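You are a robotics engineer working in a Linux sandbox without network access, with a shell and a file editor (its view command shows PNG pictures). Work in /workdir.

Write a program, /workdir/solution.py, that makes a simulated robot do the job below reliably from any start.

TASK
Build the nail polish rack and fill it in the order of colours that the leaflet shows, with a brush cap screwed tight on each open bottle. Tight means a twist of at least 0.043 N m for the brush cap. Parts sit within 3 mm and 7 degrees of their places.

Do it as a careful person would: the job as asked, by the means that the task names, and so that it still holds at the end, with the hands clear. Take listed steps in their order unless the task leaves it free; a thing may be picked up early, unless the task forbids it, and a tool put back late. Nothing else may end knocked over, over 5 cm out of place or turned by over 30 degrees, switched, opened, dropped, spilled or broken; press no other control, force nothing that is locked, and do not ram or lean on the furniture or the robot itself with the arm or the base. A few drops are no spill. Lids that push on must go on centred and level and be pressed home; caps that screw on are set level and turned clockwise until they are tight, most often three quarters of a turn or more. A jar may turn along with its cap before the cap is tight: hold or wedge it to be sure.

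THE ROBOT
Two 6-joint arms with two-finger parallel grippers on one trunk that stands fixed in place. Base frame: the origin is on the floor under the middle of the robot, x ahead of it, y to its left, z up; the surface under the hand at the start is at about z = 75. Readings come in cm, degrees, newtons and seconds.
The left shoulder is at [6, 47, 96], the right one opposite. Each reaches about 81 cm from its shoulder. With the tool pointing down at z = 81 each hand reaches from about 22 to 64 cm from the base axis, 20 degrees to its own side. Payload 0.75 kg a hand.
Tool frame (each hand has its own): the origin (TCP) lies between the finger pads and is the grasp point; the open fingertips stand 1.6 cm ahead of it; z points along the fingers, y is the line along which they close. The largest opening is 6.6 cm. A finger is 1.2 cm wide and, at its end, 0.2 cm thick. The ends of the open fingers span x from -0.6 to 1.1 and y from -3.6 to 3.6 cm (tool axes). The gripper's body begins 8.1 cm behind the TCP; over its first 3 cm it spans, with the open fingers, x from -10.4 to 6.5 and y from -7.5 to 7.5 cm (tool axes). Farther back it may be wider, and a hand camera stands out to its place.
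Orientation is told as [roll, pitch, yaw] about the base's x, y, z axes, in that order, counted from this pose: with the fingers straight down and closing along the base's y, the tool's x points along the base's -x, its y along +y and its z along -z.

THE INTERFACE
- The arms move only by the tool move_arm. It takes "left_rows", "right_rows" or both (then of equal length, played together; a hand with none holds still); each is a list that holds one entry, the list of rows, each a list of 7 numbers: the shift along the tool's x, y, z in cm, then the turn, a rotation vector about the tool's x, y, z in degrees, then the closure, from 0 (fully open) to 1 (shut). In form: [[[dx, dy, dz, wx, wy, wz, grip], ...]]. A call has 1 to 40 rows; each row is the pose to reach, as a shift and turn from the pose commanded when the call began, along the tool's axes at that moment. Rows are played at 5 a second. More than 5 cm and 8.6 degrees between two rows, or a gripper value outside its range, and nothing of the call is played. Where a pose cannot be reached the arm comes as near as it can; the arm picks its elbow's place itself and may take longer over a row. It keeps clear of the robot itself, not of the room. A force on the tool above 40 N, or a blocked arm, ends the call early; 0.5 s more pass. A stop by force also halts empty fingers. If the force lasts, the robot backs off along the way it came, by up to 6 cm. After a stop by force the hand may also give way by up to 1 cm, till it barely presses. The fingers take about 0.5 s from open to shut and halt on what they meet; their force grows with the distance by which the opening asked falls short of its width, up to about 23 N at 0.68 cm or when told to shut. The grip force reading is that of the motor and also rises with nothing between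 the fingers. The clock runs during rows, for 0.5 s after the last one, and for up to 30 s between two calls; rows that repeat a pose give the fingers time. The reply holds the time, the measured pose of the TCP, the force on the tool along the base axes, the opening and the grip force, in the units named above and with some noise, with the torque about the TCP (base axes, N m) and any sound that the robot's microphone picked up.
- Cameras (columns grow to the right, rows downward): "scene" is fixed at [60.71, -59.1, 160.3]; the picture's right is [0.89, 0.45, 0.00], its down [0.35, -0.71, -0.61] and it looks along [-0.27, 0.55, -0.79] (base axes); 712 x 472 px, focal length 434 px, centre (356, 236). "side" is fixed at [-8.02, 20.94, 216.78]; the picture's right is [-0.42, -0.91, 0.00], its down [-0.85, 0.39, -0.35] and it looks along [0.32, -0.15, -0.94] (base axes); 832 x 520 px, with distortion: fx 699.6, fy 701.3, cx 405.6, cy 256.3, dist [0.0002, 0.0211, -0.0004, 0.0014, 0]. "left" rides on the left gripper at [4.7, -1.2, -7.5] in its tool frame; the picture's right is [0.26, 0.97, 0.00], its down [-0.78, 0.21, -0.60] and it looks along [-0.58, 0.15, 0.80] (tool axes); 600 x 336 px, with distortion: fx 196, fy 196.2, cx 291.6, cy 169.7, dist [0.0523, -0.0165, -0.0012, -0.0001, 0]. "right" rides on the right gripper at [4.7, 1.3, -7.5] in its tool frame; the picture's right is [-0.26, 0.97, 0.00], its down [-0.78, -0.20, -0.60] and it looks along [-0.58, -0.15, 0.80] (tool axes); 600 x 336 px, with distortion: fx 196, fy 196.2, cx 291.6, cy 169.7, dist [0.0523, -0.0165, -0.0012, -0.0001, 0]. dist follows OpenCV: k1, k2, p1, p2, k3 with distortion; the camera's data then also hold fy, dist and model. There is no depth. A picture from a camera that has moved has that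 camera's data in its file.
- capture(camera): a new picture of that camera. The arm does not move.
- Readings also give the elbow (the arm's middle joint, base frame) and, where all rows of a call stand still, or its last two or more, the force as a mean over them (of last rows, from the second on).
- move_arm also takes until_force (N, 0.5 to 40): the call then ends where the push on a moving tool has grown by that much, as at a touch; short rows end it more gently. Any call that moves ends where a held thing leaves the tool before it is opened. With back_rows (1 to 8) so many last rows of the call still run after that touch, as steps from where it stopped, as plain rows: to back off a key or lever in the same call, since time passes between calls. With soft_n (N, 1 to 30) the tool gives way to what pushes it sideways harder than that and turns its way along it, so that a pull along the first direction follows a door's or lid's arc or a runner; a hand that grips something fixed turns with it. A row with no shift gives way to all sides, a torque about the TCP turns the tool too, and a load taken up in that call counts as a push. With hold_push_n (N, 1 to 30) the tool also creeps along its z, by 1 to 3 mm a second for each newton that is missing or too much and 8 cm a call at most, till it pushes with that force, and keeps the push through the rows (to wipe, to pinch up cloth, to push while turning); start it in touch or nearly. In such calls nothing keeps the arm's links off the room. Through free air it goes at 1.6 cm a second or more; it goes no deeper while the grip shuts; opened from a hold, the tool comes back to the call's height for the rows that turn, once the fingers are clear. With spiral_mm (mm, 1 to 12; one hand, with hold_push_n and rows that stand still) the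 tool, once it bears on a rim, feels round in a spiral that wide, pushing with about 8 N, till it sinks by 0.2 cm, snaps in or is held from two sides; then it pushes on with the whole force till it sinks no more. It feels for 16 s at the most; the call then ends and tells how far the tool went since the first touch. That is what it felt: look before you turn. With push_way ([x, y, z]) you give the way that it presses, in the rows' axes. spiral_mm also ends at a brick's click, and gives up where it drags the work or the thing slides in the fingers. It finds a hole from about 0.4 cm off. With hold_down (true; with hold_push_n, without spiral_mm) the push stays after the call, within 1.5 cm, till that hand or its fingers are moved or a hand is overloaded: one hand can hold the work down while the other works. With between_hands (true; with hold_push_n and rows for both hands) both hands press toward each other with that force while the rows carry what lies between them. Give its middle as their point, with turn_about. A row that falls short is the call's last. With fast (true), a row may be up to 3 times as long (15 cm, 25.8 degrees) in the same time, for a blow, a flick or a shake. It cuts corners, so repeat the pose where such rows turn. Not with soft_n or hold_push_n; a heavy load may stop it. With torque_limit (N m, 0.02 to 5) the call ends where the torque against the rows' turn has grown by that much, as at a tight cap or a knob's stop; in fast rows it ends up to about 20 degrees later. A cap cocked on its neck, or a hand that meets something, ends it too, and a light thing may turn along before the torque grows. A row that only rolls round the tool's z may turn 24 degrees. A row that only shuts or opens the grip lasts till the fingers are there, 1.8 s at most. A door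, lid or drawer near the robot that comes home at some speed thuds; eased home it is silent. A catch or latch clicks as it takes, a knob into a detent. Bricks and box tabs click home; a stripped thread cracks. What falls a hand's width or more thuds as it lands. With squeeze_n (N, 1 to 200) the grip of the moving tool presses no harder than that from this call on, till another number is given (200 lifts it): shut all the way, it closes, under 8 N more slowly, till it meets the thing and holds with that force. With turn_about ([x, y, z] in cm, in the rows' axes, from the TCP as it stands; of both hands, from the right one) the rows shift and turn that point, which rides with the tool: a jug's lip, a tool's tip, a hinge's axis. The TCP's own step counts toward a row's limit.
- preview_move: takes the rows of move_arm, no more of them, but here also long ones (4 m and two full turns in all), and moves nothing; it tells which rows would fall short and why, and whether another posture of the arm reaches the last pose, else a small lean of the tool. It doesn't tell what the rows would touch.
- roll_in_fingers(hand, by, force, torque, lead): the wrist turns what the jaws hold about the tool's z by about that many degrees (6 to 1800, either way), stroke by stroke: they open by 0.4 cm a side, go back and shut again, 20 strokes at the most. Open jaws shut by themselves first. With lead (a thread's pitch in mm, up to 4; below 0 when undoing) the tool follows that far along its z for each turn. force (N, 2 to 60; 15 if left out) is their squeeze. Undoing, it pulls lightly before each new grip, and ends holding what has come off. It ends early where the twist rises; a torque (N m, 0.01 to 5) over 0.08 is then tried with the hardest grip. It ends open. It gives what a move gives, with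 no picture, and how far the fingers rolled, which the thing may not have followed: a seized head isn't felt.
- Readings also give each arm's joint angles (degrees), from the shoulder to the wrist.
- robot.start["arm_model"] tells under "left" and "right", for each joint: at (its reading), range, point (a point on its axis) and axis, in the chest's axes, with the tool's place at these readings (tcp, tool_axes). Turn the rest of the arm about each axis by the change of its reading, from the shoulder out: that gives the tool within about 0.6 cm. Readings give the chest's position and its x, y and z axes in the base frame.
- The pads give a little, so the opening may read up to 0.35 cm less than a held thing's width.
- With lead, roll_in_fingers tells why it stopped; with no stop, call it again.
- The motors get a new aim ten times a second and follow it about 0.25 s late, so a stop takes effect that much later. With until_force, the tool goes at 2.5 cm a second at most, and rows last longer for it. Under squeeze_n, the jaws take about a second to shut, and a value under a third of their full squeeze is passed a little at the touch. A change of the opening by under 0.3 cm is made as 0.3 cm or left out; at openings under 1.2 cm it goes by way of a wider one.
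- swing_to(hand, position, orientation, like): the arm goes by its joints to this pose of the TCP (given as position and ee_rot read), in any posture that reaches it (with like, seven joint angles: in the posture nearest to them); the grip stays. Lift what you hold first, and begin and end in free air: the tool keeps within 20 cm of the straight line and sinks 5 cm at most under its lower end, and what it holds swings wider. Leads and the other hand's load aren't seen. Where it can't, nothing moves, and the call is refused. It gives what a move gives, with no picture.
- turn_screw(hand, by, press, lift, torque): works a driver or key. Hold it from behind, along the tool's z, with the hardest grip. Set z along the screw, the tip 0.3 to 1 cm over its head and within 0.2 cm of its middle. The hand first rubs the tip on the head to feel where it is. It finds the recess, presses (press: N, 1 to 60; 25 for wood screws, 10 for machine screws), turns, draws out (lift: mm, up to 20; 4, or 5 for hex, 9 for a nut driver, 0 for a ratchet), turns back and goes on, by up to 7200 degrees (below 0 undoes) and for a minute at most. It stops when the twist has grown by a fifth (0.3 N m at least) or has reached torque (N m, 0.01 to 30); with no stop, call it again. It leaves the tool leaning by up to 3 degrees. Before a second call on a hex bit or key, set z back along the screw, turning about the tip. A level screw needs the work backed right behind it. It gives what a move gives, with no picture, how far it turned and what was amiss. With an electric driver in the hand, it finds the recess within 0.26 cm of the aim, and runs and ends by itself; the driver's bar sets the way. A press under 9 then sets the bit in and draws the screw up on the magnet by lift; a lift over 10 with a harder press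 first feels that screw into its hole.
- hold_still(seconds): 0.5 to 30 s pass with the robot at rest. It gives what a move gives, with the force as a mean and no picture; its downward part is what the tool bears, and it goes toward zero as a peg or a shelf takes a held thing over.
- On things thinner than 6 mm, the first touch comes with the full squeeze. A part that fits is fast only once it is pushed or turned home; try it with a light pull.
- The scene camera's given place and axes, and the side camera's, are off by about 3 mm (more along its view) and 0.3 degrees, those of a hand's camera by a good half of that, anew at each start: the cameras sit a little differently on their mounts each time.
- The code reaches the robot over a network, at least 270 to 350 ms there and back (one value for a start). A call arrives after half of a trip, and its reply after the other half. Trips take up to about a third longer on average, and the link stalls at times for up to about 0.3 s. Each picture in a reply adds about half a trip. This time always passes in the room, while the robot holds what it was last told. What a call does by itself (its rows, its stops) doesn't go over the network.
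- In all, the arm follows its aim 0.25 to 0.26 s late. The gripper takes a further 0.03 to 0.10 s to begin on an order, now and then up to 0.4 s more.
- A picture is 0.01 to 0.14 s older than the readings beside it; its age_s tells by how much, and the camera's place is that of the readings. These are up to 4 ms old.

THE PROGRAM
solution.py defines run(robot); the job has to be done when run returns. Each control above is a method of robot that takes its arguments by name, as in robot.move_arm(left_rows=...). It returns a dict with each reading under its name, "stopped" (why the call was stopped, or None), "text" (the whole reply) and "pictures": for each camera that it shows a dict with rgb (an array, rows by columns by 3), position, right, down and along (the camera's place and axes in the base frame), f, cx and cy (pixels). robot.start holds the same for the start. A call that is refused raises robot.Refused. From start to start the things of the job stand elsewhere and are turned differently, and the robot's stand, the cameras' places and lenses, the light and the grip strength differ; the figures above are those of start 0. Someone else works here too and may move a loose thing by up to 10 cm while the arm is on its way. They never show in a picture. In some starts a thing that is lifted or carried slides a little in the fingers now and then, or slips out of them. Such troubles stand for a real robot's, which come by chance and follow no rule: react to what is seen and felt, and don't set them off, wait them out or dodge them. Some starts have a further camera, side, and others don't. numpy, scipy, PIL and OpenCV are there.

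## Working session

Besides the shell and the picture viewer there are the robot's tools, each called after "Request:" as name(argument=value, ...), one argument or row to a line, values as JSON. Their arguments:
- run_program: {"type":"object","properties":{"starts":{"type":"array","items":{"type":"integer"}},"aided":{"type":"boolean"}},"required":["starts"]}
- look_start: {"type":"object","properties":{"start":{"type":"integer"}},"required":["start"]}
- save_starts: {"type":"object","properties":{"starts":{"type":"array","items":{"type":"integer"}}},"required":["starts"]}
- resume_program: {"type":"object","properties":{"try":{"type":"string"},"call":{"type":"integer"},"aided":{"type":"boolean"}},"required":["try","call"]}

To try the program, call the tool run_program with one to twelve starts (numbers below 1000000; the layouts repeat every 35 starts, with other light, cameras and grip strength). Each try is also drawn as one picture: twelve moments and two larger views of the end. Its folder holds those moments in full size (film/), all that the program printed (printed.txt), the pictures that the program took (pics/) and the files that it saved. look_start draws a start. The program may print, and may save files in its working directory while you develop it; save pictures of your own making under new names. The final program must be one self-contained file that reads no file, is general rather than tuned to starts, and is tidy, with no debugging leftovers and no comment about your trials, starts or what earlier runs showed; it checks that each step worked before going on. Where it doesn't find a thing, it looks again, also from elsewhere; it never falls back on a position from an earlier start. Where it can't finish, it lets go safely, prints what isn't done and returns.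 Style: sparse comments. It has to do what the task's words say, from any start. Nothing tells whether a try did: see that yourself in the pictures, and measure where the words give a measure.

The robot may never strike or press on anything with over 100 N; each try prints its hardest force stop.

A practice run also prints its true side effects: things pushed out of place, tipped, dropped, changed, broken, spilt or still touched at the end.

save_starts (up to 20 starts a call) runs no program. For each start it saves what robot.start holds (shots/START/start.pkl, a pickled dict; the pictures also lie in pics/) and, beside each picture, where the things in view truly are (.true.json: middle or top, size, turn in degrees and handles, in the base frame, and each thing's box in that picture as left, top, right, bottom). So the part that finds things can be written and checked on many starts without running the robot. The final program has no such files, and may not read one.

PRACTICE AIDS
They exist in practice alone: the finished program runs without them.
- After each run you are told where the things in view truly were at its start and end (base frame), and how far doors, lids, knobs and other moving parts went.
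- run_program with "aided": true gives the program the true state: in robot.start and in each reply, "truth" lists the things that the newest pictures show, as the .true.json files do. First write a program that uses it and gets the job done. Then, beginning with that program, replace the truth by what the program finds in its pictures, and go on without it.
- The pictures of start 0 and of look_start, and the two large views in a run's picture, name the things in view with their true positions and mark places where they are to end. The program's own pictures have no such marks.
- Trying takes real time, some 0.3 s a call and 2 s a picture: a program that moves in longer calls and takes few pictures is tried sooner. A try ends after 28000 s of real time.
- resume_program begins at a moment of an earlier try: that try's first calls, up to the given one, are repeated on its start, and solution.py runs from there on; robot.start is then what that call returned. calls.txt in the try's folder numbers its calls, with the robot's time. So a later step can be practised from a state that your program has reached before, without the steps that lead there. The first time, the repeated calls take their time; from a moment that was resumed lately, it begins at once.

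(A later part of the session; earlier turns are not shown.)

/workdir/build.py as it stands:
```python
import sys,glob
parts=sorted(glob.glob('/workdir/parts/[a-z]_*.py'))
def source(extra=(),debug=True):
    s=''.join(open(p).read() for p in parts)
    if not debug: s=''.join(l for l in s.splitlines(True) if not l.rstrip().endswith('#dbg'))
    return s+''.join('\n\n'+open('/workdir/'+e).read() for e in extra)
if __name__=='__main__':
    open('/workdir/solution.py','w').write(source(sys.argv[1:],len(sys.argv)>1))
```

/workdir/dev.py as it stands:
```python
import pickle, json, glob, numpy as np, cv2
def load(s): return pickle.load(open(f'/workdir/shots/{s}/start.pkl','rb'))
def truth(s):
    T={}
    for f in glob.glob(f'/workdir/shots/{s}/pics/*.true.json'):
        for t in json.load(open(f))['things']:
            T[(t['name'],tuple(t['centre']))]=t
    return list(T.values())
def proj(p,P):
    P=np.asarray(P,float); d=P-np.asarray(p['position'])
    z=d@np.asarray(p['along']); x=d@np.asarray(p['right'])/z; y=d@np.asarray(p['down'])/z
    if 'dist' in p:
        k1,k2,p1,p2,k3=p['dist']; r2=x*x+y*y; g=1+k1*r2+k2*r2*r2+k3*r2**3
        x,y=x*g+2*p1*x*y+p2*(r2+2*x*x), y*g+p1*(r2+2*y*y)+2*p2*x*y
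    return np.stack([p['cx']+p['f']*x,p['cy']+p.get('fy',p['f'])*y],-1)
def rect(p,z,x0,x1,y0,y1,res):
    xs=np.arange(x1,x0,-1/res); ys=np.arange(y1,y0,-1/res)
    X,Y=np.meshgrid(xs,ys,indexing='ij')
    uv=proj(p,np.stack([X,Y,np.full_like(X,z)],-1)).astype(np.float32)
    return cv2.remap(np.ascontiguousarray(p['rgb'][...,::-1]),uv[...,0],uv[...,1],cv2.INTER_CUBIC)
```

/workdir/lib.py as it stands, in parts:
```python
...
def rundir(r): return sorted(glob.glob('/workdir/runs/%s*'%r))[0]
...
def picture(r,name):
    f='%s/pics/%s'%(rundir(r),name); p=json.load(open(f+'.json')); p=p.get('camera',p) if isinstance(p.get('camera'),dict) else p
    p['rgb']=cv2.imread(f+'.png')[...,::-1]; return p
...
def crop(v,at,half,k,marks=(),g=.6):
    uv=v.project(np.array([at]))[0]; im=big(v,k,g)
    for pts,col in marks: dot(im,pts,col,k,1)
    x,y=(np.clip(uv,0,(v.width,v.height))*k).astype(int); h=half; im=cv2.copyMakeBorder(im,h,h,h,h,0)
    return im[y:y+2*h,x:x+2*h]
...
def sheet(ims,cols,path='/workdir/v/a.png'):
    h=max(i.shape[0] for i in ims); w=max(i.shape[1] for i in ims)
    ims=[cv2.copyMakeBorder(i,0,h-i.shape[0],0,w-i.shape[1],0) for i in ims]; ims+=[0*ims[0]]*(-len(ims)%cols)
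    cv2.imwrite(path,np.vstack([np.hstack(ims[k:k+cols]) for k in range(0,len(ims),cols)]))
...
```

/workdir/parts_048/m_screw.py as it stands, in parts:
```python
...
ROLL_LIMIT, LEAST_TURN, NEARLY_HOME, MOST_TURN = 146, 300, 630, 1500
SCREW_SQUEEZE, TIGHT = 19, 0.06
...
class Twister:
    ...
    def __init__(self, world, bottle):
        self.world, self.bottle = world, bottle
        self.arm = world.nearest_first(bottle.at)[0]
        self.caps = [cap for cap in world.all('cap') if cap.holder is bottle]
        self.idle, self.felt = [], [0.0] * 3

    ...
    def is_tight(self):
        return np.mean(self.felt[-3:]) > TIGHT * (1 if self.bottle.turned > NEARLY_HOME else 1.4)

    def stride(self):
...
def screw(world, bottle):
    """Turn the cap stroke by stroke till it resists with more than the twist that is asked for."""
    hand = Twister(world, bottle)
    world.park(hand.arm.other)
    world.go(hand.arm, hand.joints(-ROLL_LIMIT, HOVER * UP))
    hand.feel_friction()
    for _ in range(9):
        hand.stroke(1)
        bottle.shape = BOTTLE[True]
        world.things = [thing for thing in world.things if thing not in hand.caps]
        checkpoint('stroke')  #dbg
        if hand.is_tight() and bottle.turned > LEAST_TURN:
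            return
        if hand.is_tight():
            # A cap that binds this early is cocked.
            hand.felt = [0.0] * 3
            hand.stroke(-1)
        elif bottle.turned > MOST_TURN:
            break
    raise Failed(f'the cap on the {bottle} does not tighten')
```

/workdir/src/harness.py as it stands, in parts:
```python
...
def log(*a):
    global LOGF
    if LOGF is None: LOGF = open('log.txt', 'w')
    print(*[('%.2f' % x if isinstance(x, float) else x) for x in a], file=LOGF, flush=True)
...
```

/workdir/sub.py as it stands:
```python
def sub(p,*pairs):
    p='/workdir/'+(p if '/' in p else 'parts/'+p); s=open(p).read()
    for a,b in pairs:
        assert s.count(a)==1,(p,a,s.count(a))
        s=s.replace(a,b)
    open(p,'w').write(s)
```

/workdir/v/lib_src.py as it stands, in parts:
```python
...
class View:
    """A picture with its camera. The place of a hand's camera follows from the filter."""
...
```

View /workdir/v/a.png

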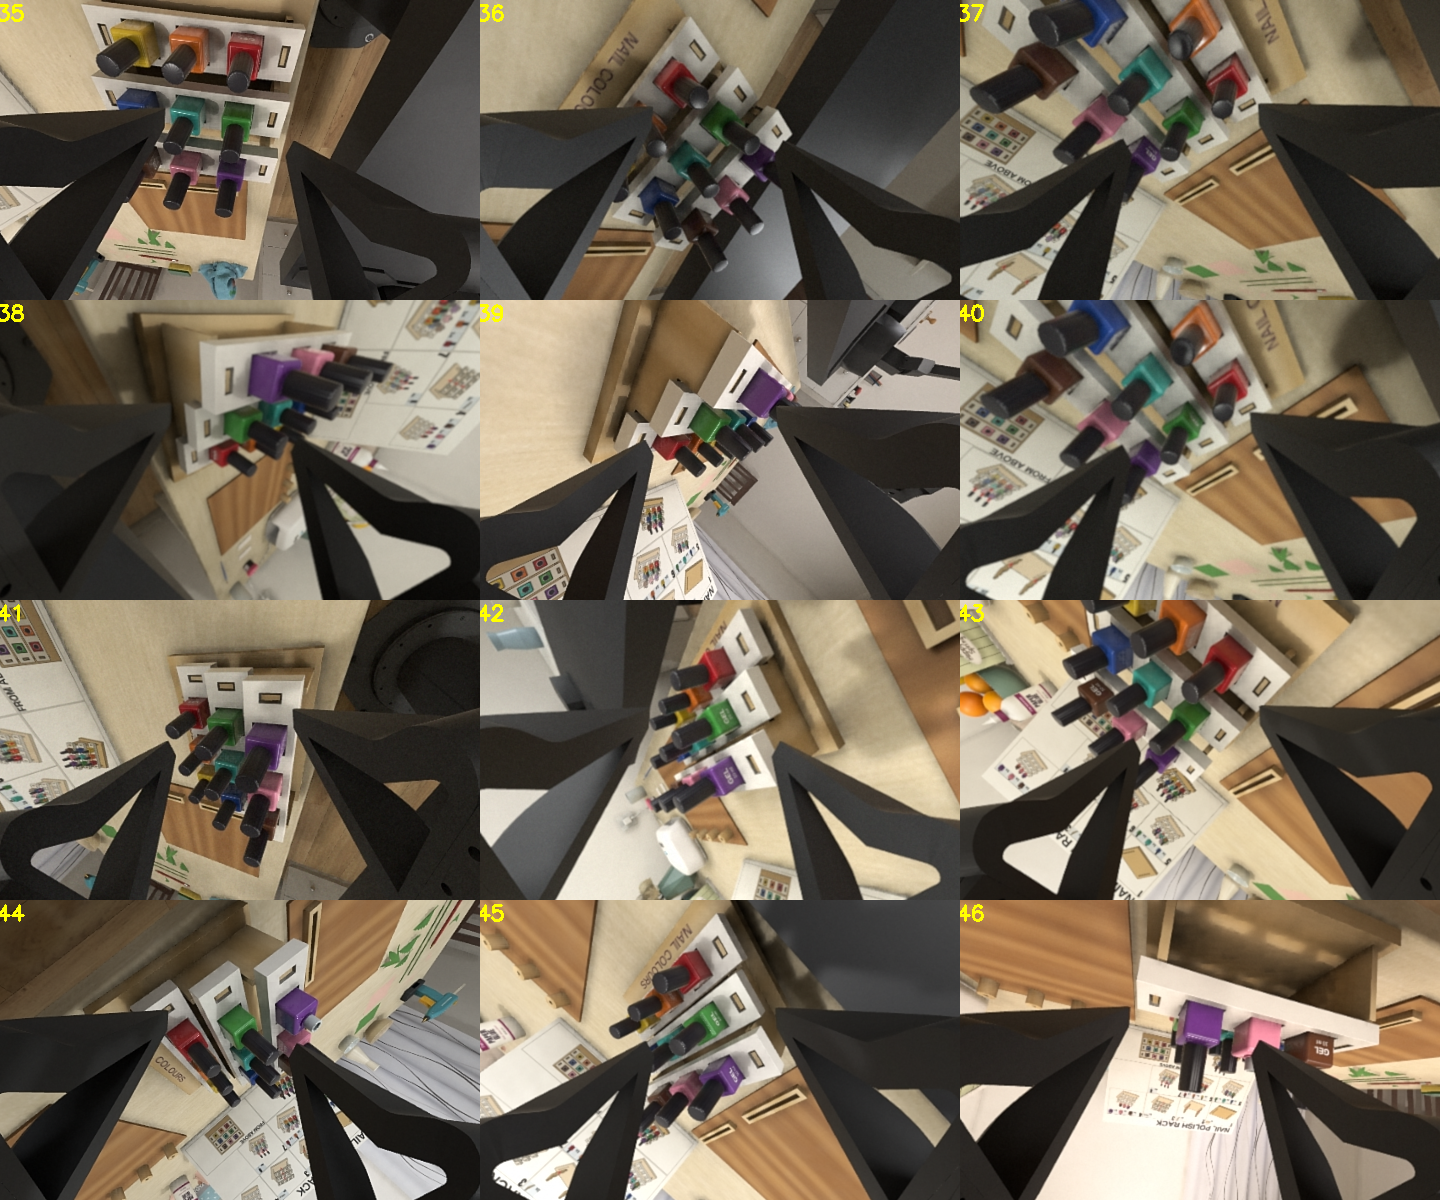

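```bash
cd /workdir; cat > v/tw2.py <<'EOF'
import sys, glob, re, numpy as np
P = []
for d in sorted(glob.glob('/workdir/runs/%s*' % sys.argv[1])):
    last = []
    for l in open(d + '/log.txt'):
        if l.startswith('rolled'): w = l.split(); last.append((float(w[2]), float(w[4]), float(w[6])))
        if l.startswith('idle'): last = []; idle = l
        if 'screwed' in l:
            print(d[-2:], '%.0f' % (100*np.median([t for a, f, t in last if a < 600])), ' '.join('%d:%d' % (a, round(100 * f)) for a, f, t in last if a > 580))
            if last[-1][0] < 765: P += last
P = np.array(P)
for a, b in ((0,100),(100,300),(300,500),(500,600),(600,645),(645,665),(665,680),(680,697),(697,715),(715,728),(728,737),(737,770)):
    m = (P[:,0] >= a) & (P[:,0] < b); print(a, b, m.sum(), P[m,1].mean().round(3), P[m,1].std().round(3), P[m,1].max())
EOF
python3 v/tw2.py 048
```

```text
35 3 586:6 594:-1 602:-1 651:-2 669:1 687:0 705:3 723:7 731:14
35 3 587:2 636:2 654:-2 672:-1 690:3 708:-2 726:6 734:16
35 5 589:1 638:0 656:0 674:-1 692:0 710:0 728:11 736:14
35 1 587:7 595:-2 603:-2 652:3 670:-2 688:3 706:-2 724:6 732:22
36 4 586:4 635:-3 653:-5 671:-3 689:-4 707:-2 725:-1 743:6 751:4 759:9
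36 2 588:-3 637:7 645:5 653:5 661:6 669:6 677:-1 685:2 703:3 721:-2 739:14 747:23
36 2 586:5 635:3 653:-2 671:1 689:0 707:4 725:7 733:11
36 5 587:4 636:3 654:0 672:-2 690:1 708:1 726:9 734:15
37 3 586:0 635:3 653:-5 671:-1 689:3 707:2 725:5 733:11
37 2 586:-2 635:-3 653:2 671:-1 689:6 697:-1 705:-3 723:1 741:0 759:-1 777:-4 795:4 813:2 831:7 839:6 847:7
37 3 585:1 634:1 652:-4 670:3 688:-5 706:6 714:3 722:4 740:11
37 3 584:5 592:2 641:3 659:-2 677:1 695:2 713:4 731:10 739:19
38 3 586:-1 635:2 653:2 671:-3 689:-2 707:2 725:5 743:2 761:11
38 1 586:4 635:-2 653:3 671:-4 689:2 707:-1 725:7 733:18
38 1 588:0 637:1 655:1 673:3 691:0 709:-2 727:3 745:19
38 2 589:4 638:-3 656:-4 674:1 692:1 710:-2 728:9 736:11 744:20
39 4 588:5 637:2 655:0 673:2 691:0 709:3 727:3 745:17
39 3 585:0 634:1 652:4 670:-3 688:-5 706:2 724:6 732:9 740:16
39 4 586:0 635:-4 653:3 671:3 689:0 707:5 715:5 723:8
39 2 585:1 634:0 652:4 670:4 688:-3 706:0 724:11 732:5 740:8
40 2 584:0 633:1 651:-1 669:2 687:-2 705:6 713:8 721:13
40 2 586:-2 635:-1 653:-2 671:0 689:1 707:0 725:8 733:4 741:9
40 3 586:0 635:0 653:-1 671:-5 689:0 707:4 725:7 733:14
40 4 586:4 635:1 653:3 671:1 689:-1 707:5 715:7 723:6 731:13
41 3 587:2 636:2 654:4 672:3 690:1 708:0 726:8 734:6 742:16
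41 3 585:3 634:2 652:2 670:-3 688:-4 706:-1 724:9 732:10 740:19
41 3 586:1 635:0 653:-4 671:4 689:2 707:4 725:7 733:6 741:11
41 3 586:3 635:4 653:3 671:-2 689:1 707:2 725:10 733:17
42 2 587:-1 636:-2 654:-3 672:0 690:-2 708:9 716:5 724:7
42 3 586:1 635:-2 653:-6 671:0 689:3 707:2 725:4 743:16
42 4 587:6 595:4 603:-1 652:-2 670:-1 688:1 706:6 714:0 722:6 730:4 738:6 746:8
42 4 585:3 634:-1 652:4 670:2 688:2 706:2 724:7 732:7 740:12
43 2 586:6 594:5 602:3 651:1 669:-2 687:4 705:1 723:4 741:7 749:17
43 4 587:2 636:-1 654:-2 672:-1 690:0 708:1 726:5 744:15
43 4 586:1 635:2 653:0 671:-4 689:-3 707:0 725:7 733:6 741:13
43 2 589:2 638:4 656:1 674:4 692:-2 710:4 728:5 736:15
44 5 587:3 636:0 654:0 672:-3 690:0 708:2 726:6 734:13
44 3 586:0 635:0 653:0 671:-4 689:3 707:3 725:11 733:1 741:10
44 6 587:4 636:-1 654:1 672:-2 690:2 708:1 726:0 744:-1 762:1 780:4 798:4 816:14
45 3 586:3 635:-1 653:2 671:0 689:-6 707:0 725:5 733:17
45 3 586:1 635:4 653:-3 671:2 689:1 707:3 725:9 733:5 741:11
45 4 587:-2 636:-2 654:4 672:-3 690:-5 708:-1 726:12 734:15
45 1 586:4 635:3 653:4 671:3 689:-3 707:4 725:11 733:19
46 3 587:4 595:5 603:2 611:1 660:-4 678:2 696:4 714:2 732:16
46 2 586:-1 635:4 653:2 671:-5 689:-5 707:-2 725:6 733:19
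46 2 584:4 633:0 651:-1 669:2 687:3 705:2 723:7 731:21
0 100 98 0.006 0.031 0.087
100 300 199 0.004 0.029 0.074
300 500 192 -0.001 0.028 0.073
500 600 118 0.015 0.028 0.084
600 645 45 0.007 0.023 0.068
645 665 46 0.003 0.031 0.057
665 680 45 -0.001 0.027 0.062
680 697 44 -0.002 0.027 0.037
697 715 47 0.02 0.026 0.089
715 728 42 0.065 0.029 0.134
728 737 35 0.117 0.053 0.222
737 770 28 0.124 0.051 0.23
```

```bash
cd /workdir; cat > /tmp/e6.py <<'EOF'
from sub import sub
sub('m_screw.py', ("""        return np.mean(self.felt[-3:]) > TIGHT * (1 if self.bottle.turned > NEARLY_HOME else 1.4)
""", """        \"\"\"The fewer readings speak for it, the higher they have to be.\"\"\"
        return any(sum(self.felt[-count:]) > TIGHT * np.sqrt(8 * count) for count in range(2, 9))
"""), ("self.idle, self.felt = [], [0.0] * 3", "self.idle, self.felt = [], [0.0]"), ("hand.felt = [0.0] * 3", "hand.felt = [0.0]"))
EOF
PYTHONPATH=. python3 /tmp/e6.py; ./lg 048_start46 "find cap|LEG cap|TROUBLE|== ck|END|in hand|hover|brush|sunk|missed|twister|inspected" | awk '/find cap/{print} /LEG cap/{f=1} f' | cut -c1-150 | head -90
```

```text
find cap True [63.35 3.27 75.85] 92.23
find cap True [34.02 -32. 75.85] 91.38
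find cap True [46.28 -37.73 75.85] 91.35
find cap True [67.55 -16.63 75.72] 92.27
LEG cap right 3.49 3.49 True w 1.70 tilts 31.34 59.49 [.27 3.5 .25 2.4 ] [32.36 -31.82 75.85] 91.34
in hand [-.03 . .11 -. -.03 -. ] [.12 .03 .12 3.52 2.57 2.25] 1.57
hover [-.07 -.22 3.95] [.03 .03 .04 .46 .51 1.54]
brush [-.18 -.05 .63] [-.18 -.08 .63]
sunk [-. .04 -.13] .58 -.13
END cap [-.09 .03 -.24] 2.75 
== ck 639 carried cap t=1291 cpu=52
twister [-.08 -.05 -.18] 4.20 F [-3. 4. 1.] w 4.20
== ck 662 stroke t=1347 cpu=52
twister [-. . .1] 4.23 F [2. -3. 5.] w 4.23
== ck 682 stroke t=1392 cpu=52
twister [-.07 .1 -.23] 4.20 F [-4. 5. 3.] w 4.20
== ck 699 stroke t=1430 cpu=52
== ck 699 screwed t=1430 cpu=52
LEG cap right 5.75 5.75 True w 1.70 tilts 34.44 59.54 [-.06 2.5 .6 2.9 ] [47.6 -36.64 75.83] 91.33
in hand [-.2 -.07 .11 -.08 -.17 1.6 ] [.05 .02 .03 .68 1.63 1.39] 1.65
hover [-.1 -.18 3.43] [.04 .03 .03 .42 .47 1.53]
brush [-.01 .01 .51] [-.03 . .51]
sunk [.02 -.01 .05] .81 .05
END cap [-.06 -.05 -.06] .84 
== ck 738 carried cap t=1498 cpu=58
twister [.03 .06 . ] 4.23 F [1. -1. 4.] w 4.23
== ck 759 stroke t=1552 cpu=58
twister [-.14 .1 -.04] 4.23 F [1. -3. 5.] w 4.23
== ck 776 stroke t=1593 cpu=58
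twister [-.02 . -.07] 4.17 F [2. -2. 4.] w 4.17
== ck 795 stroke t=1635 cpu=58
== ck 795 screwed t=1635 cpu=58
LEG cap left 7.07 7.07 ROUGH False w 2.74 tilts 37.69 35.96 [.02 3.54 -.03 3.44] [61.64 3.15 75.79] 92.13
TROUBLE the cap is not where it was 798
== ck 798 trouble t=1646 cpu=62
find cap True [60.84 12.56 75.88] 89.65
find cap True [60.84 12.56 75.88] 89.65
LEG cap left 6.00 11.36 False w 1.70 tilts 21.34 21.09 [.03 2.5 .02 2.4 ] [60.28 10.96 75.89] 89.65
missed [-.11 .65 .71 -1.18 -.11 -.33] 1.70 2.66
TROUBLE the cap is not between the fingers 832
== ck 832 trouble t=1722 cpu=71
LEG cap left 8.29 8.29 True w 1.70 tilts 36.27 60.01 [-.15 2.5 .47 2.9 ] [60.96 10.84 75.88] 82.87
in hand [.19 -.04 .16 -.03 -2.08 -.55] [.04 .03 .1 1.06 1.08 1.4 ] 1.65
hover [-.17 .01 3.52] [.04 .04 .03 .59 .64 1.46]
brush [.03 .03 .67] [.02 .03 .67]
sunk [-.05 -.28 .46] .68 .46
END cap [-.05 -.28 .46] .67 
== ck 891 carried cap t=1835 cpu=82
twister [.04 -.01 -.09] 4.23 F [2. -3. 5.] w 4.23
== ck 917 stroke t=1892 cpu=82
twister [.04 .05 .02] 4.17 F [-1. -. 4.] w 4.17
== ck 936 stroke t=1936 cpu=82
twister [.03 -.05 .04] 4.17 F [2. -4. 4.] w 4.17
== ck 964 stroke t=1991 cpu=83
twister [-. -.03 .1 ] 4.17 F [2. -2. 5.] w 4.17
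== ck 993 stroke t=2047 cpu=83
twister [-.07 .01 -.22] 4.17 F [-3. 3. 2.] w 4.17
== ck 1021 stroke t=2107 cpu=83
twister [-.09 .03 . ] 4.17 F [-1. 2. 2.] w 4.17
== ck 1048 stroke t=2159 cpu=84
TROUBLE the cap on the pink bottle does not tighten 1048
== ck 1048 trouble t=2159 cpu=84
in hand [-.14 .01 .18 .59 3.82 -.08] [.02 .03 .06 .89 .37 .87] 2.62
hover [.08 -.01 2.12] [.02 .03 .04 .42 .2 .67]
sunk [.1 -.28 .71] .60 .73
hover [-.03 .14 2.19] [.02 .03 .03 .44 .2 .6 ]
sunk [.12 -.53 .7 ] 1.23 .73
hover [-.16 .2 2.04] [.02 .03 .04 .45 .21 .58]
sunk [.02 -.39 .69] .48 .69
hover [-.12 -.07 2. ] [.02 .03 .04 .46 .19 .6 ]
sunk [-.01 .2 1.12] .40 1.13
TROUBLE the tier does not take the pink bottle 1122
== ck 1122 trouble t=2301 cpu=87
hover [.22 .12 1.09] [.02 .03 .05 .91 .3 .51]
sunk [.42 .08 .71] .71 .73
in hand [. -.1 .2 -1.79 .95 .26] [.02 .03 .08 .97 .81 .84] 2.62
hover [. .16 2.05] [.02 .03 .03 .71 .42 .64]
sunk [.18 -.47 .2 ] .94 .23
END pink bottle [.05 -.23 .02] 4.27 
== ck 1182 carried pink bottle t=2415 cpu=93
twister [-.09 -.03 .04] 3.92 F [2. -2. 5.] w 3.92
TROUBLE the pink bottle has no cap where the fingers feel for it 1197
== ck 1197 trouble t=2452 cpu=93
twister [-.01 -.04 .07] 4.17 F [1. -2. 4.] w 4.17
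TROUBLE the pink bottle has no cap where the fingers feel for it 1215
== ck 1215 trouble t=2493 cpu=94
LEG cap right 6.52 6.52 ROUGH False w 5.88 tilts 36.00 36.65 [.02 6.6 -. 6.58] [67.85 -14.99 75.68] 92.28
find cap True [36.35 -24.29 76.57] 91.87
find cap True [36.35 -24.29 76.57] 91.87
END cap [.05 .17 .06] 1.92 
```

```bash
cd /workdir; ./lg 048_start44 "find cap|LEG|TROUBLE|== ck|END|in hand|hover|brush|sunk|missed|inspected|rough" | awk '/find cap/{print;next} /LEG cap/{f=1} f' | grep -v "stroke t=" | cut -c1-150 | head -90
```

```text
find cap True [60.72 -14.55 76.36] 91.14
find cap True [62.59 -24.38 76.43] 92.80
find cap True [63.98 -40.48 76.37] 91.36
find cap False [. . -100.] .00
find cap False [. . -100.] .00
find cap False [. . -100.] .00
find cap False [. . -100.] .00
find cap True [41.66 -49.96 75.9 ] 92.11
LEG cap right 3.31 3.31 True w 1.70 tilts 32.06 60.21 [.28 3.5 .6 2.9 ] [40.7 -51.37 75.87] 92.06
TROUBLE the cap is not where it was 832
== ck 832 trouble t=1679 cpu=52
find cap False [. . -100.] .00
find cap False [. . -100.] .00
find cap False [. . -100.] .00
find cap False [. . -100.] .00
find cap False [. . -100.] .00
LEG cap right 5.35 5.35 True w 1.70 tilts 34.34 59.69 [.13 2.9 .58 2.9 ] [60.53 -16.24 76.35] 91.22
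in hand [.11 . .1 .02 .47 .29] [.04 .02 .08 .73 1.4 1.39] 1.71
hover [.06 -.2 3.7 ] [.04 .03 .03 .39 .67 1.48]
brush [.02 -.03 .45] [.02 -.03 .45]
sunk [-.09 .05 -.13] .33 -.13
END cap [-.12 .09 -.12] 1.98 
== ck 945 carried cap t=1931 cpu=72
== ck 1001 screwed t=2061 cpu=72
LEG cap right 5.95 5.95 True w 1.70 tilts 35.72 59.05 [-.07 2.5 .6 2.9 ] [61.69 -22.95 76.35] 92.72
in hand [.02 -.03 .1 -.08 .45 -1.64] [.04 .02 .09 .3 1.27 1.39] 1.71
hover [.06 .06 3.78] [.04 .02 .04 .38 .77 1.53]
brush [-. -.04 .64] [-.01 -.04 .64]
sunk [-.11 -.05 .03] .28 .03
END cap [-.02 -.26 -.08] 1.51 
== ck 1055 carried cap t=2152 cpu=76
== ck 1110 screwed t=2284 cpu=76
LEG cap right 3.63 3.63 ROUGH False w 4.70 tilts 12.00 10.73 [.26 5.9 .32 5.4 ] [62.83 -39.25 76.34] 91.33
rough 4.70 3.60
find cap True [37.88 -14.96 75.98] 91.53
END cap [-.03 -1.33 .08] 5.41 
== ck 1138 carried cap t=2354 cpu=81
LEG cap right 5.40 5.40 True w 1.70 tilts 34.63 59.65 [-.02 2.5 .6 2.9 ] [36.19 -14.77 75.94] 91.53
in hand [-.23 -.04 .29 -.03 .93 .58] [.06 .02 .03 .39 1.79 1.38] 1.65
hover [.12 -.11 3.07] [.04 .03 .03 .37 .71 1.48]
brush [-.1 .04 .83] [-.14 .02 .83]
sunk [.09 -.07 .44] 3.65 .44
END cap [.05 .18 .27] 10.08 
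== ck 1196 carried cap t=2454 cpu=84
== ck 1260 screwed t=2600 cpu=85
TROUBLE the cap is missing 1260
== ck 1260 trouble t=2600 cpu=85
find cap False [. . -100.] .00
find cap False [. . -100.] .00
find cap False [. . -100.] .00
find cap False [. . -100.] .00
find cap False [. . -100.] .00
TROUBLE the cap is missing 1334
== ck 1334 trouble t=2761 cpu=94
find cap False [. . -100.] .00
find cap False [. . -100.] .00
find cap False [. . -100.] .00
find cap False [. . -100.] .00
find cap False [. . -100.] .00
TROUBLE the cap is missing 1407
== ck 1407 trouble t=2924 cpu=103
find cap False [. . -100.] .00
find cap False [. . -100.] .00
find cap False [. . -100.] .00
find cap True [35.52 2.45 82.7 ] 101.35
inspected []
LEG cap right 3.52 3.52 True w 1.70 tilts 48.84 52.56 [.27 3.5 .6 2.9 ] [34.99 .86 82.37] 101.34
TROUBLE the cap is not where it was 1468
== ck 1468 trouble t=3070 cpu=114
find cap True [43.72 5.82 77.54] 90.25
TROUBLE the cap cannot be taken 1487
== ck 1487 trouble t=3124 cpu=150
find cap True [46.24 .96 77.32] 85.22
TROUBLE the cap cannot be taken 1504
== ck 1504 trouble t=3202 cpu=192
TROUBLE the cap cannot be taken 1511
== ck 1511 trouble t=3252 cpu=222
find cap True [35.8 1.25 77.35] 90.39
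inspected []
TROUBLE the cap cannot be taken 1534
== ck 1534 trouble t=3341 cpu=258
find cap True [41.02 1.5 77.43] 87.43
TROUBLE the cap cannot be taken 1551
== ck 1551 trouble t=3411 cpu=294
TROUBLE the cap cannot be taken 1558
== ck 1558 trouble t=3461 cpu=329
find cap True [46.16 6.15 77.52] 87.31
inspected []
```

```bash
cd /workdir; cat > v/q7.py <<'EOF'
from lib import *
ims = []
for n in ('000_scene', '000_side'):
    try: v = View(picture(sys.argv[1], n))
    except Exception as e: continue
    ims.append(crop(v, np.array([52., -35, 76]), 350, 2.5))
f = sorted(glob.glob(rundir(sys.argv[1]) + '/film/*.png'))[-1]
im = cv2.imread(f); ims.append(im)
sheet(ims, 2)
EOF
./py v/q7.py 048_start44; ./lg 048_start46 "rolled|twister" | awk 'NR>0' | sed -n '62,130p' | cut -c1-110 | awk 'NR%3==0'
```

```text
twister [.04 .05 .02] 4.17 F [-1. -. 4.] w 4.17
rolled .58 442.61 felt .059 tq .091 [-.03 .1 -.34] [-.04 -.1 -.2 ] F [3. -7. 12.] w 1.57
rolled 64.90 507.61 felt .017 tq .050 [.03 .03 -.4 ] [-.03 .02 -.18] F [-6. 11. 2.] w 1.57
rolled 128.66 572.61 felt .047 tq .081 [.09 .1 -.46] [-.03 -.09 -.2 ] F [2. -7. 12.] w 1.57
rolled -96.40 638.95 felt -.060 tq -.020 [-.05 .04 -.21] [.13 -.1 -.14] F [-5. 7. 4.] w 1.61
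rolled -62.56 672.95 felt -.017 tq .021 [-.08 .12 -.24] [-.02 -.08 -.16] F [3. -5. 10.] w 1.61
rolled -28.99 706.95 felt .022 tq .060 [-.06 .15 -.27] [-.01 -.03 -.16] F [. -. 10.] w 1.61
rolled 15.02 750.95 felt .054 tq .099 [-.05 .18 -.32] [-.01 -.06 -.18] F [1. -3. 11.] w 1.61
rolled 48.90 784.95 felt .029 tq .077 [-.06 .15 -.35] [.02 .03 -.18] F [2. -4. 11.] w 1.57
rolled 102.96 838.95 felt .038 tq .087 [-.05 .12 -.4 ] [-.04 .02 -.17] F [4. -7. 14.] w 1.57
rolled 145.83 882.54 felt .045 tq .095 [.02 .16 -.44] [-.07 -.03 -.17] F [2. -4. 13.] w 1.57
rolled -110.65 918.54 felt -.040 tq .009 [. .03 -.14] [.07 -.09 -.08] F [-8. 11. 1.] w 1.57
rolled -58.45 972.54 felt .047 tq .096 [-. .17 -.19] [.04 -.05 -.11] F [3. -7. 13.] w 1.57
rolled -6.05 1026.54 felt .041 tq .092 [.04 .17 -.24] [-.06 .08 -.11] F [. -4. 10.] w 1.57
rolled 36.69 1070.54 felt -.020 tq .033 [.08 .18 -.28] [-.05 -.03 -.1 ] F [2. -7. 12.] w 1.57
rolled 79.62 1114.54 felt .029 tq .081 [.1 .13 -.32] [-.03 .03 -.09] F [-2. 4. 6.] w 1.57
rolled 121.77 1158.54 felt .021 tq .076 [.07 .16 -.36] [.01 -.04 -.13] F [2. -6. 11.] w 1.57
twister [-.07 .01 -.22] 4.17 F [-3. 3. 2.] w 4.17
rolled -92.58 1237.18 felt .034 tq .091 [.01 .08 -.45] [-.02 .01 -.37] F [-3. 3. 5.] w 1.54
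rolled -39.28 1291.18 felt -.053 tq .005 [.08 .11 -.5 ] [-.09 -. -.36] F [-6. 9. 3.] w 1.54
rolled 14.09 1345.18 felt .002 tq .059 [.06 .09 -.55] [.06 .07 -.34] F [1. -1. 7.] w 1.54
rolled 67.96 1399.18 felt .006 tq .062 [.07 .11 -.6 ] [-.03 -.05 -.36] F [-1. -1. 7.] w 1.54
rolled 121.23 1453.18 felt .005 tq .063 [.05 .15 -.64] [-.01 -.05 -.4 ] F [-2. 1. 8.] w 1.54
```

View /workdir/v/a.png

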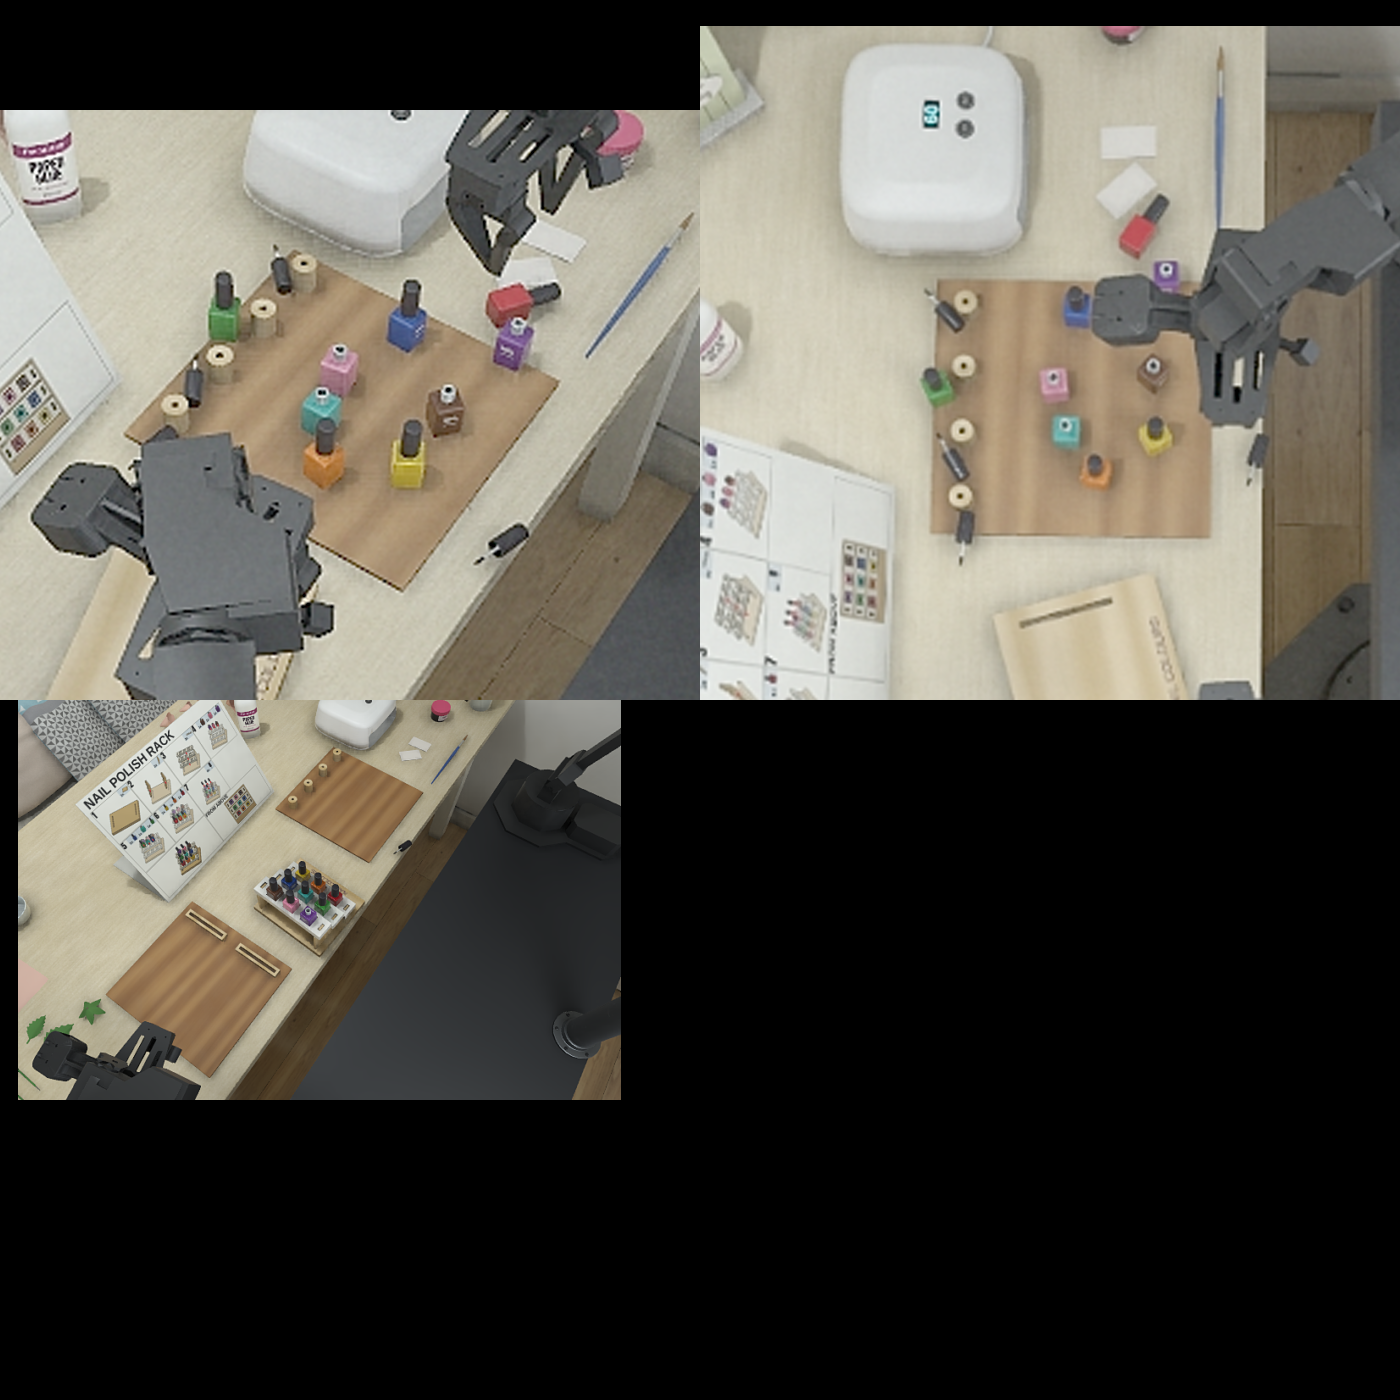

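```bash
cd /workdir; cat v/sh.py | head -30; ./lg 048_start46 "." | awk '/ck 832/{f=1} /ck 917/{f=0} f' | grep -v " tray\| base b\| side b\| tier b" | cut -c1-140 | head -50; ./py v/sh.py 048_start46 872 945 3 0.8
```

```text
# ./py v/sh.py RUN from to [cols scale [x0 x1 y0 y1]]
from lib import *
S=shots_of(sys.argv[1]); a,b=int(sys.argv[2]),int(sys.argv[3]); cols=int(sys.argv[4]) if len(sys.argv)>4 else 3; k=float(sys.argv[5]) if len(sys.argv)>5 else .8
box=[int(x) for x in sys.argv[6:10]]
ims=[]
for n in sorted(S):
    if a<=n<=b:
        im=cv2.imread(S[n]); im=im[box[2]:box[3],box[0]:box[1]] if box else im
        im=np.uint8(255*(im/255.)**.7); im=cv2.resize(im,None,fx=k,fy=k,interpolation=cv2.INTER_AREA if k<1 else cv2.INTER_CUBIC); cv2.putText(im,'%d %s'%(n,os.path.basename(S[n]).split('_')[1][0]),(3,14),0,.5,(0,255,255),1); ims.append(im)
sheet(ims,cols); print(len(ims))
== ck 832 trouble t=1722 cpu=71
 pink bottle b0.8 n108 s0.83 x1 
 settle cap [.52 .53]
 cap b1.2 n120 s0.55 x1 
LEG cap left 8.29 8.29 True w 1.70 tilts 36.27 60.01 [-.15 2.5 .47 2.9 ] [60.96 10.84 75.88] 82.87
 cap b2.7 n67 s0.67 x1 
 cap b1.2 n60 s0.64 x1 
at grasp [.15 -.1 .35] F [-4. 2. 6.] w 2.52
 cap b3.1 n32 s0.64 x2 
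in hand [.19 -.04 .16 -.03 -2.08 -.55] [.04 .03 .1 1.06 1.08 1.4 ] 1.65
 pink bottle b0.4 n38 s0.80 x0 
 cap b0.7 n19 s0.70 x1 
 pink bottle b0.4 n89 s0.79 x1 
 cap b0.9 n47 s0.55 x4 
hover [-.17 .01 3.52] [.04 .04 .03 .59 .64 1.46]
near [-.02 .02 3.18]
press 2.32 0 .00 [-.05 .07 2.25] F [. -. 4.] w 1.65
 pink bottle b0.4 n49 s0.61 x0 
 cap b0.8 n42 s0.42 x5 NO
 cap b7.1 n42 s0.44 x3 NO
brush [.03 .03 .67] [.02 .03 .67]
near [.02 .03 .67]
press -.08 0 .00 [.17 -.11 .45] F [-1. 2. 8.] w 1.65
near [.06 .04 .73]
press -.08 0 .00 [-.05 -.1 .46] F [1. . 9.] w 1.65
near [.1 .06 .7 ]
press -.08 0 .00 [.15 -.16 .48] F [1. . 8.] w 1.65
near [-.13 .05 .68]
press -.08 0 .00 [-.12 -.16 .45] F [-3. 1. 7.] w 1.65
near [.03 .09 .78]
press -.08 0 .00 [.03 -.09 .45] F [-3. 2. 9.] w 1.68
near [-.02 -.07 .63]
press -.08 0 .00 [-.03 -.27 .45] F [. . 8.] w 1.68
 pink bottle b0.5 n46 s0.39 x9 
 cap b1.5 n46 s0.39 x4 NO
 cap b7.2 n46 s0.46 x3 NO
sunk [-.05 -.28 .46] .68 .46
 cap b1.7 n66 s0.46 x8 NO
 cap b8.5 n66 s0.46 x2 NO
END cap [-.05 -.28 .46] .67 
== ck 891 carried cap t=1835 cpu=82
idle [.03 .02 .02 -. .03]
 pink bottle b0.4 n26 s0.82 x14 
twister [.04 -.01 -.09] 4.23 F [2. -3. 5.] w 4.23
rolled -97.43 49.00 felt .009 tq .029 [-.01 .05 -.34] [.02 -.13 -.25] F [-7. 9. 2.] w 1.57
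rolled -48.82 98.00 felt .015 tq .040 [-.01 .07 -.38] [-. -.05 -.28] F [2. -6. 13.] w 1.57
rolled .16 147.00 felt .005 tq .035 [-.02 .1 -.43] [.02 -.08 -.29] F [5. -9. 15.] w 1.57
rolled 48.68 196.00 felt .021 tq .051 [-.01 .04 -.47] [-.01 .15 -.29] F [-3. 4. 8.] w 1.57
rolled 97.00 245.00 felt .099 tq .130 [-. .07 -.52] [-.02 -.07 -.28] F [4. -6. 11.] w 1.57
rolled 104.64 253.00 felt .047 tq .077 [-. .13 -.52] [-. -.16 -.3 ] F [5. -11. 15.] w 1.57
7
```

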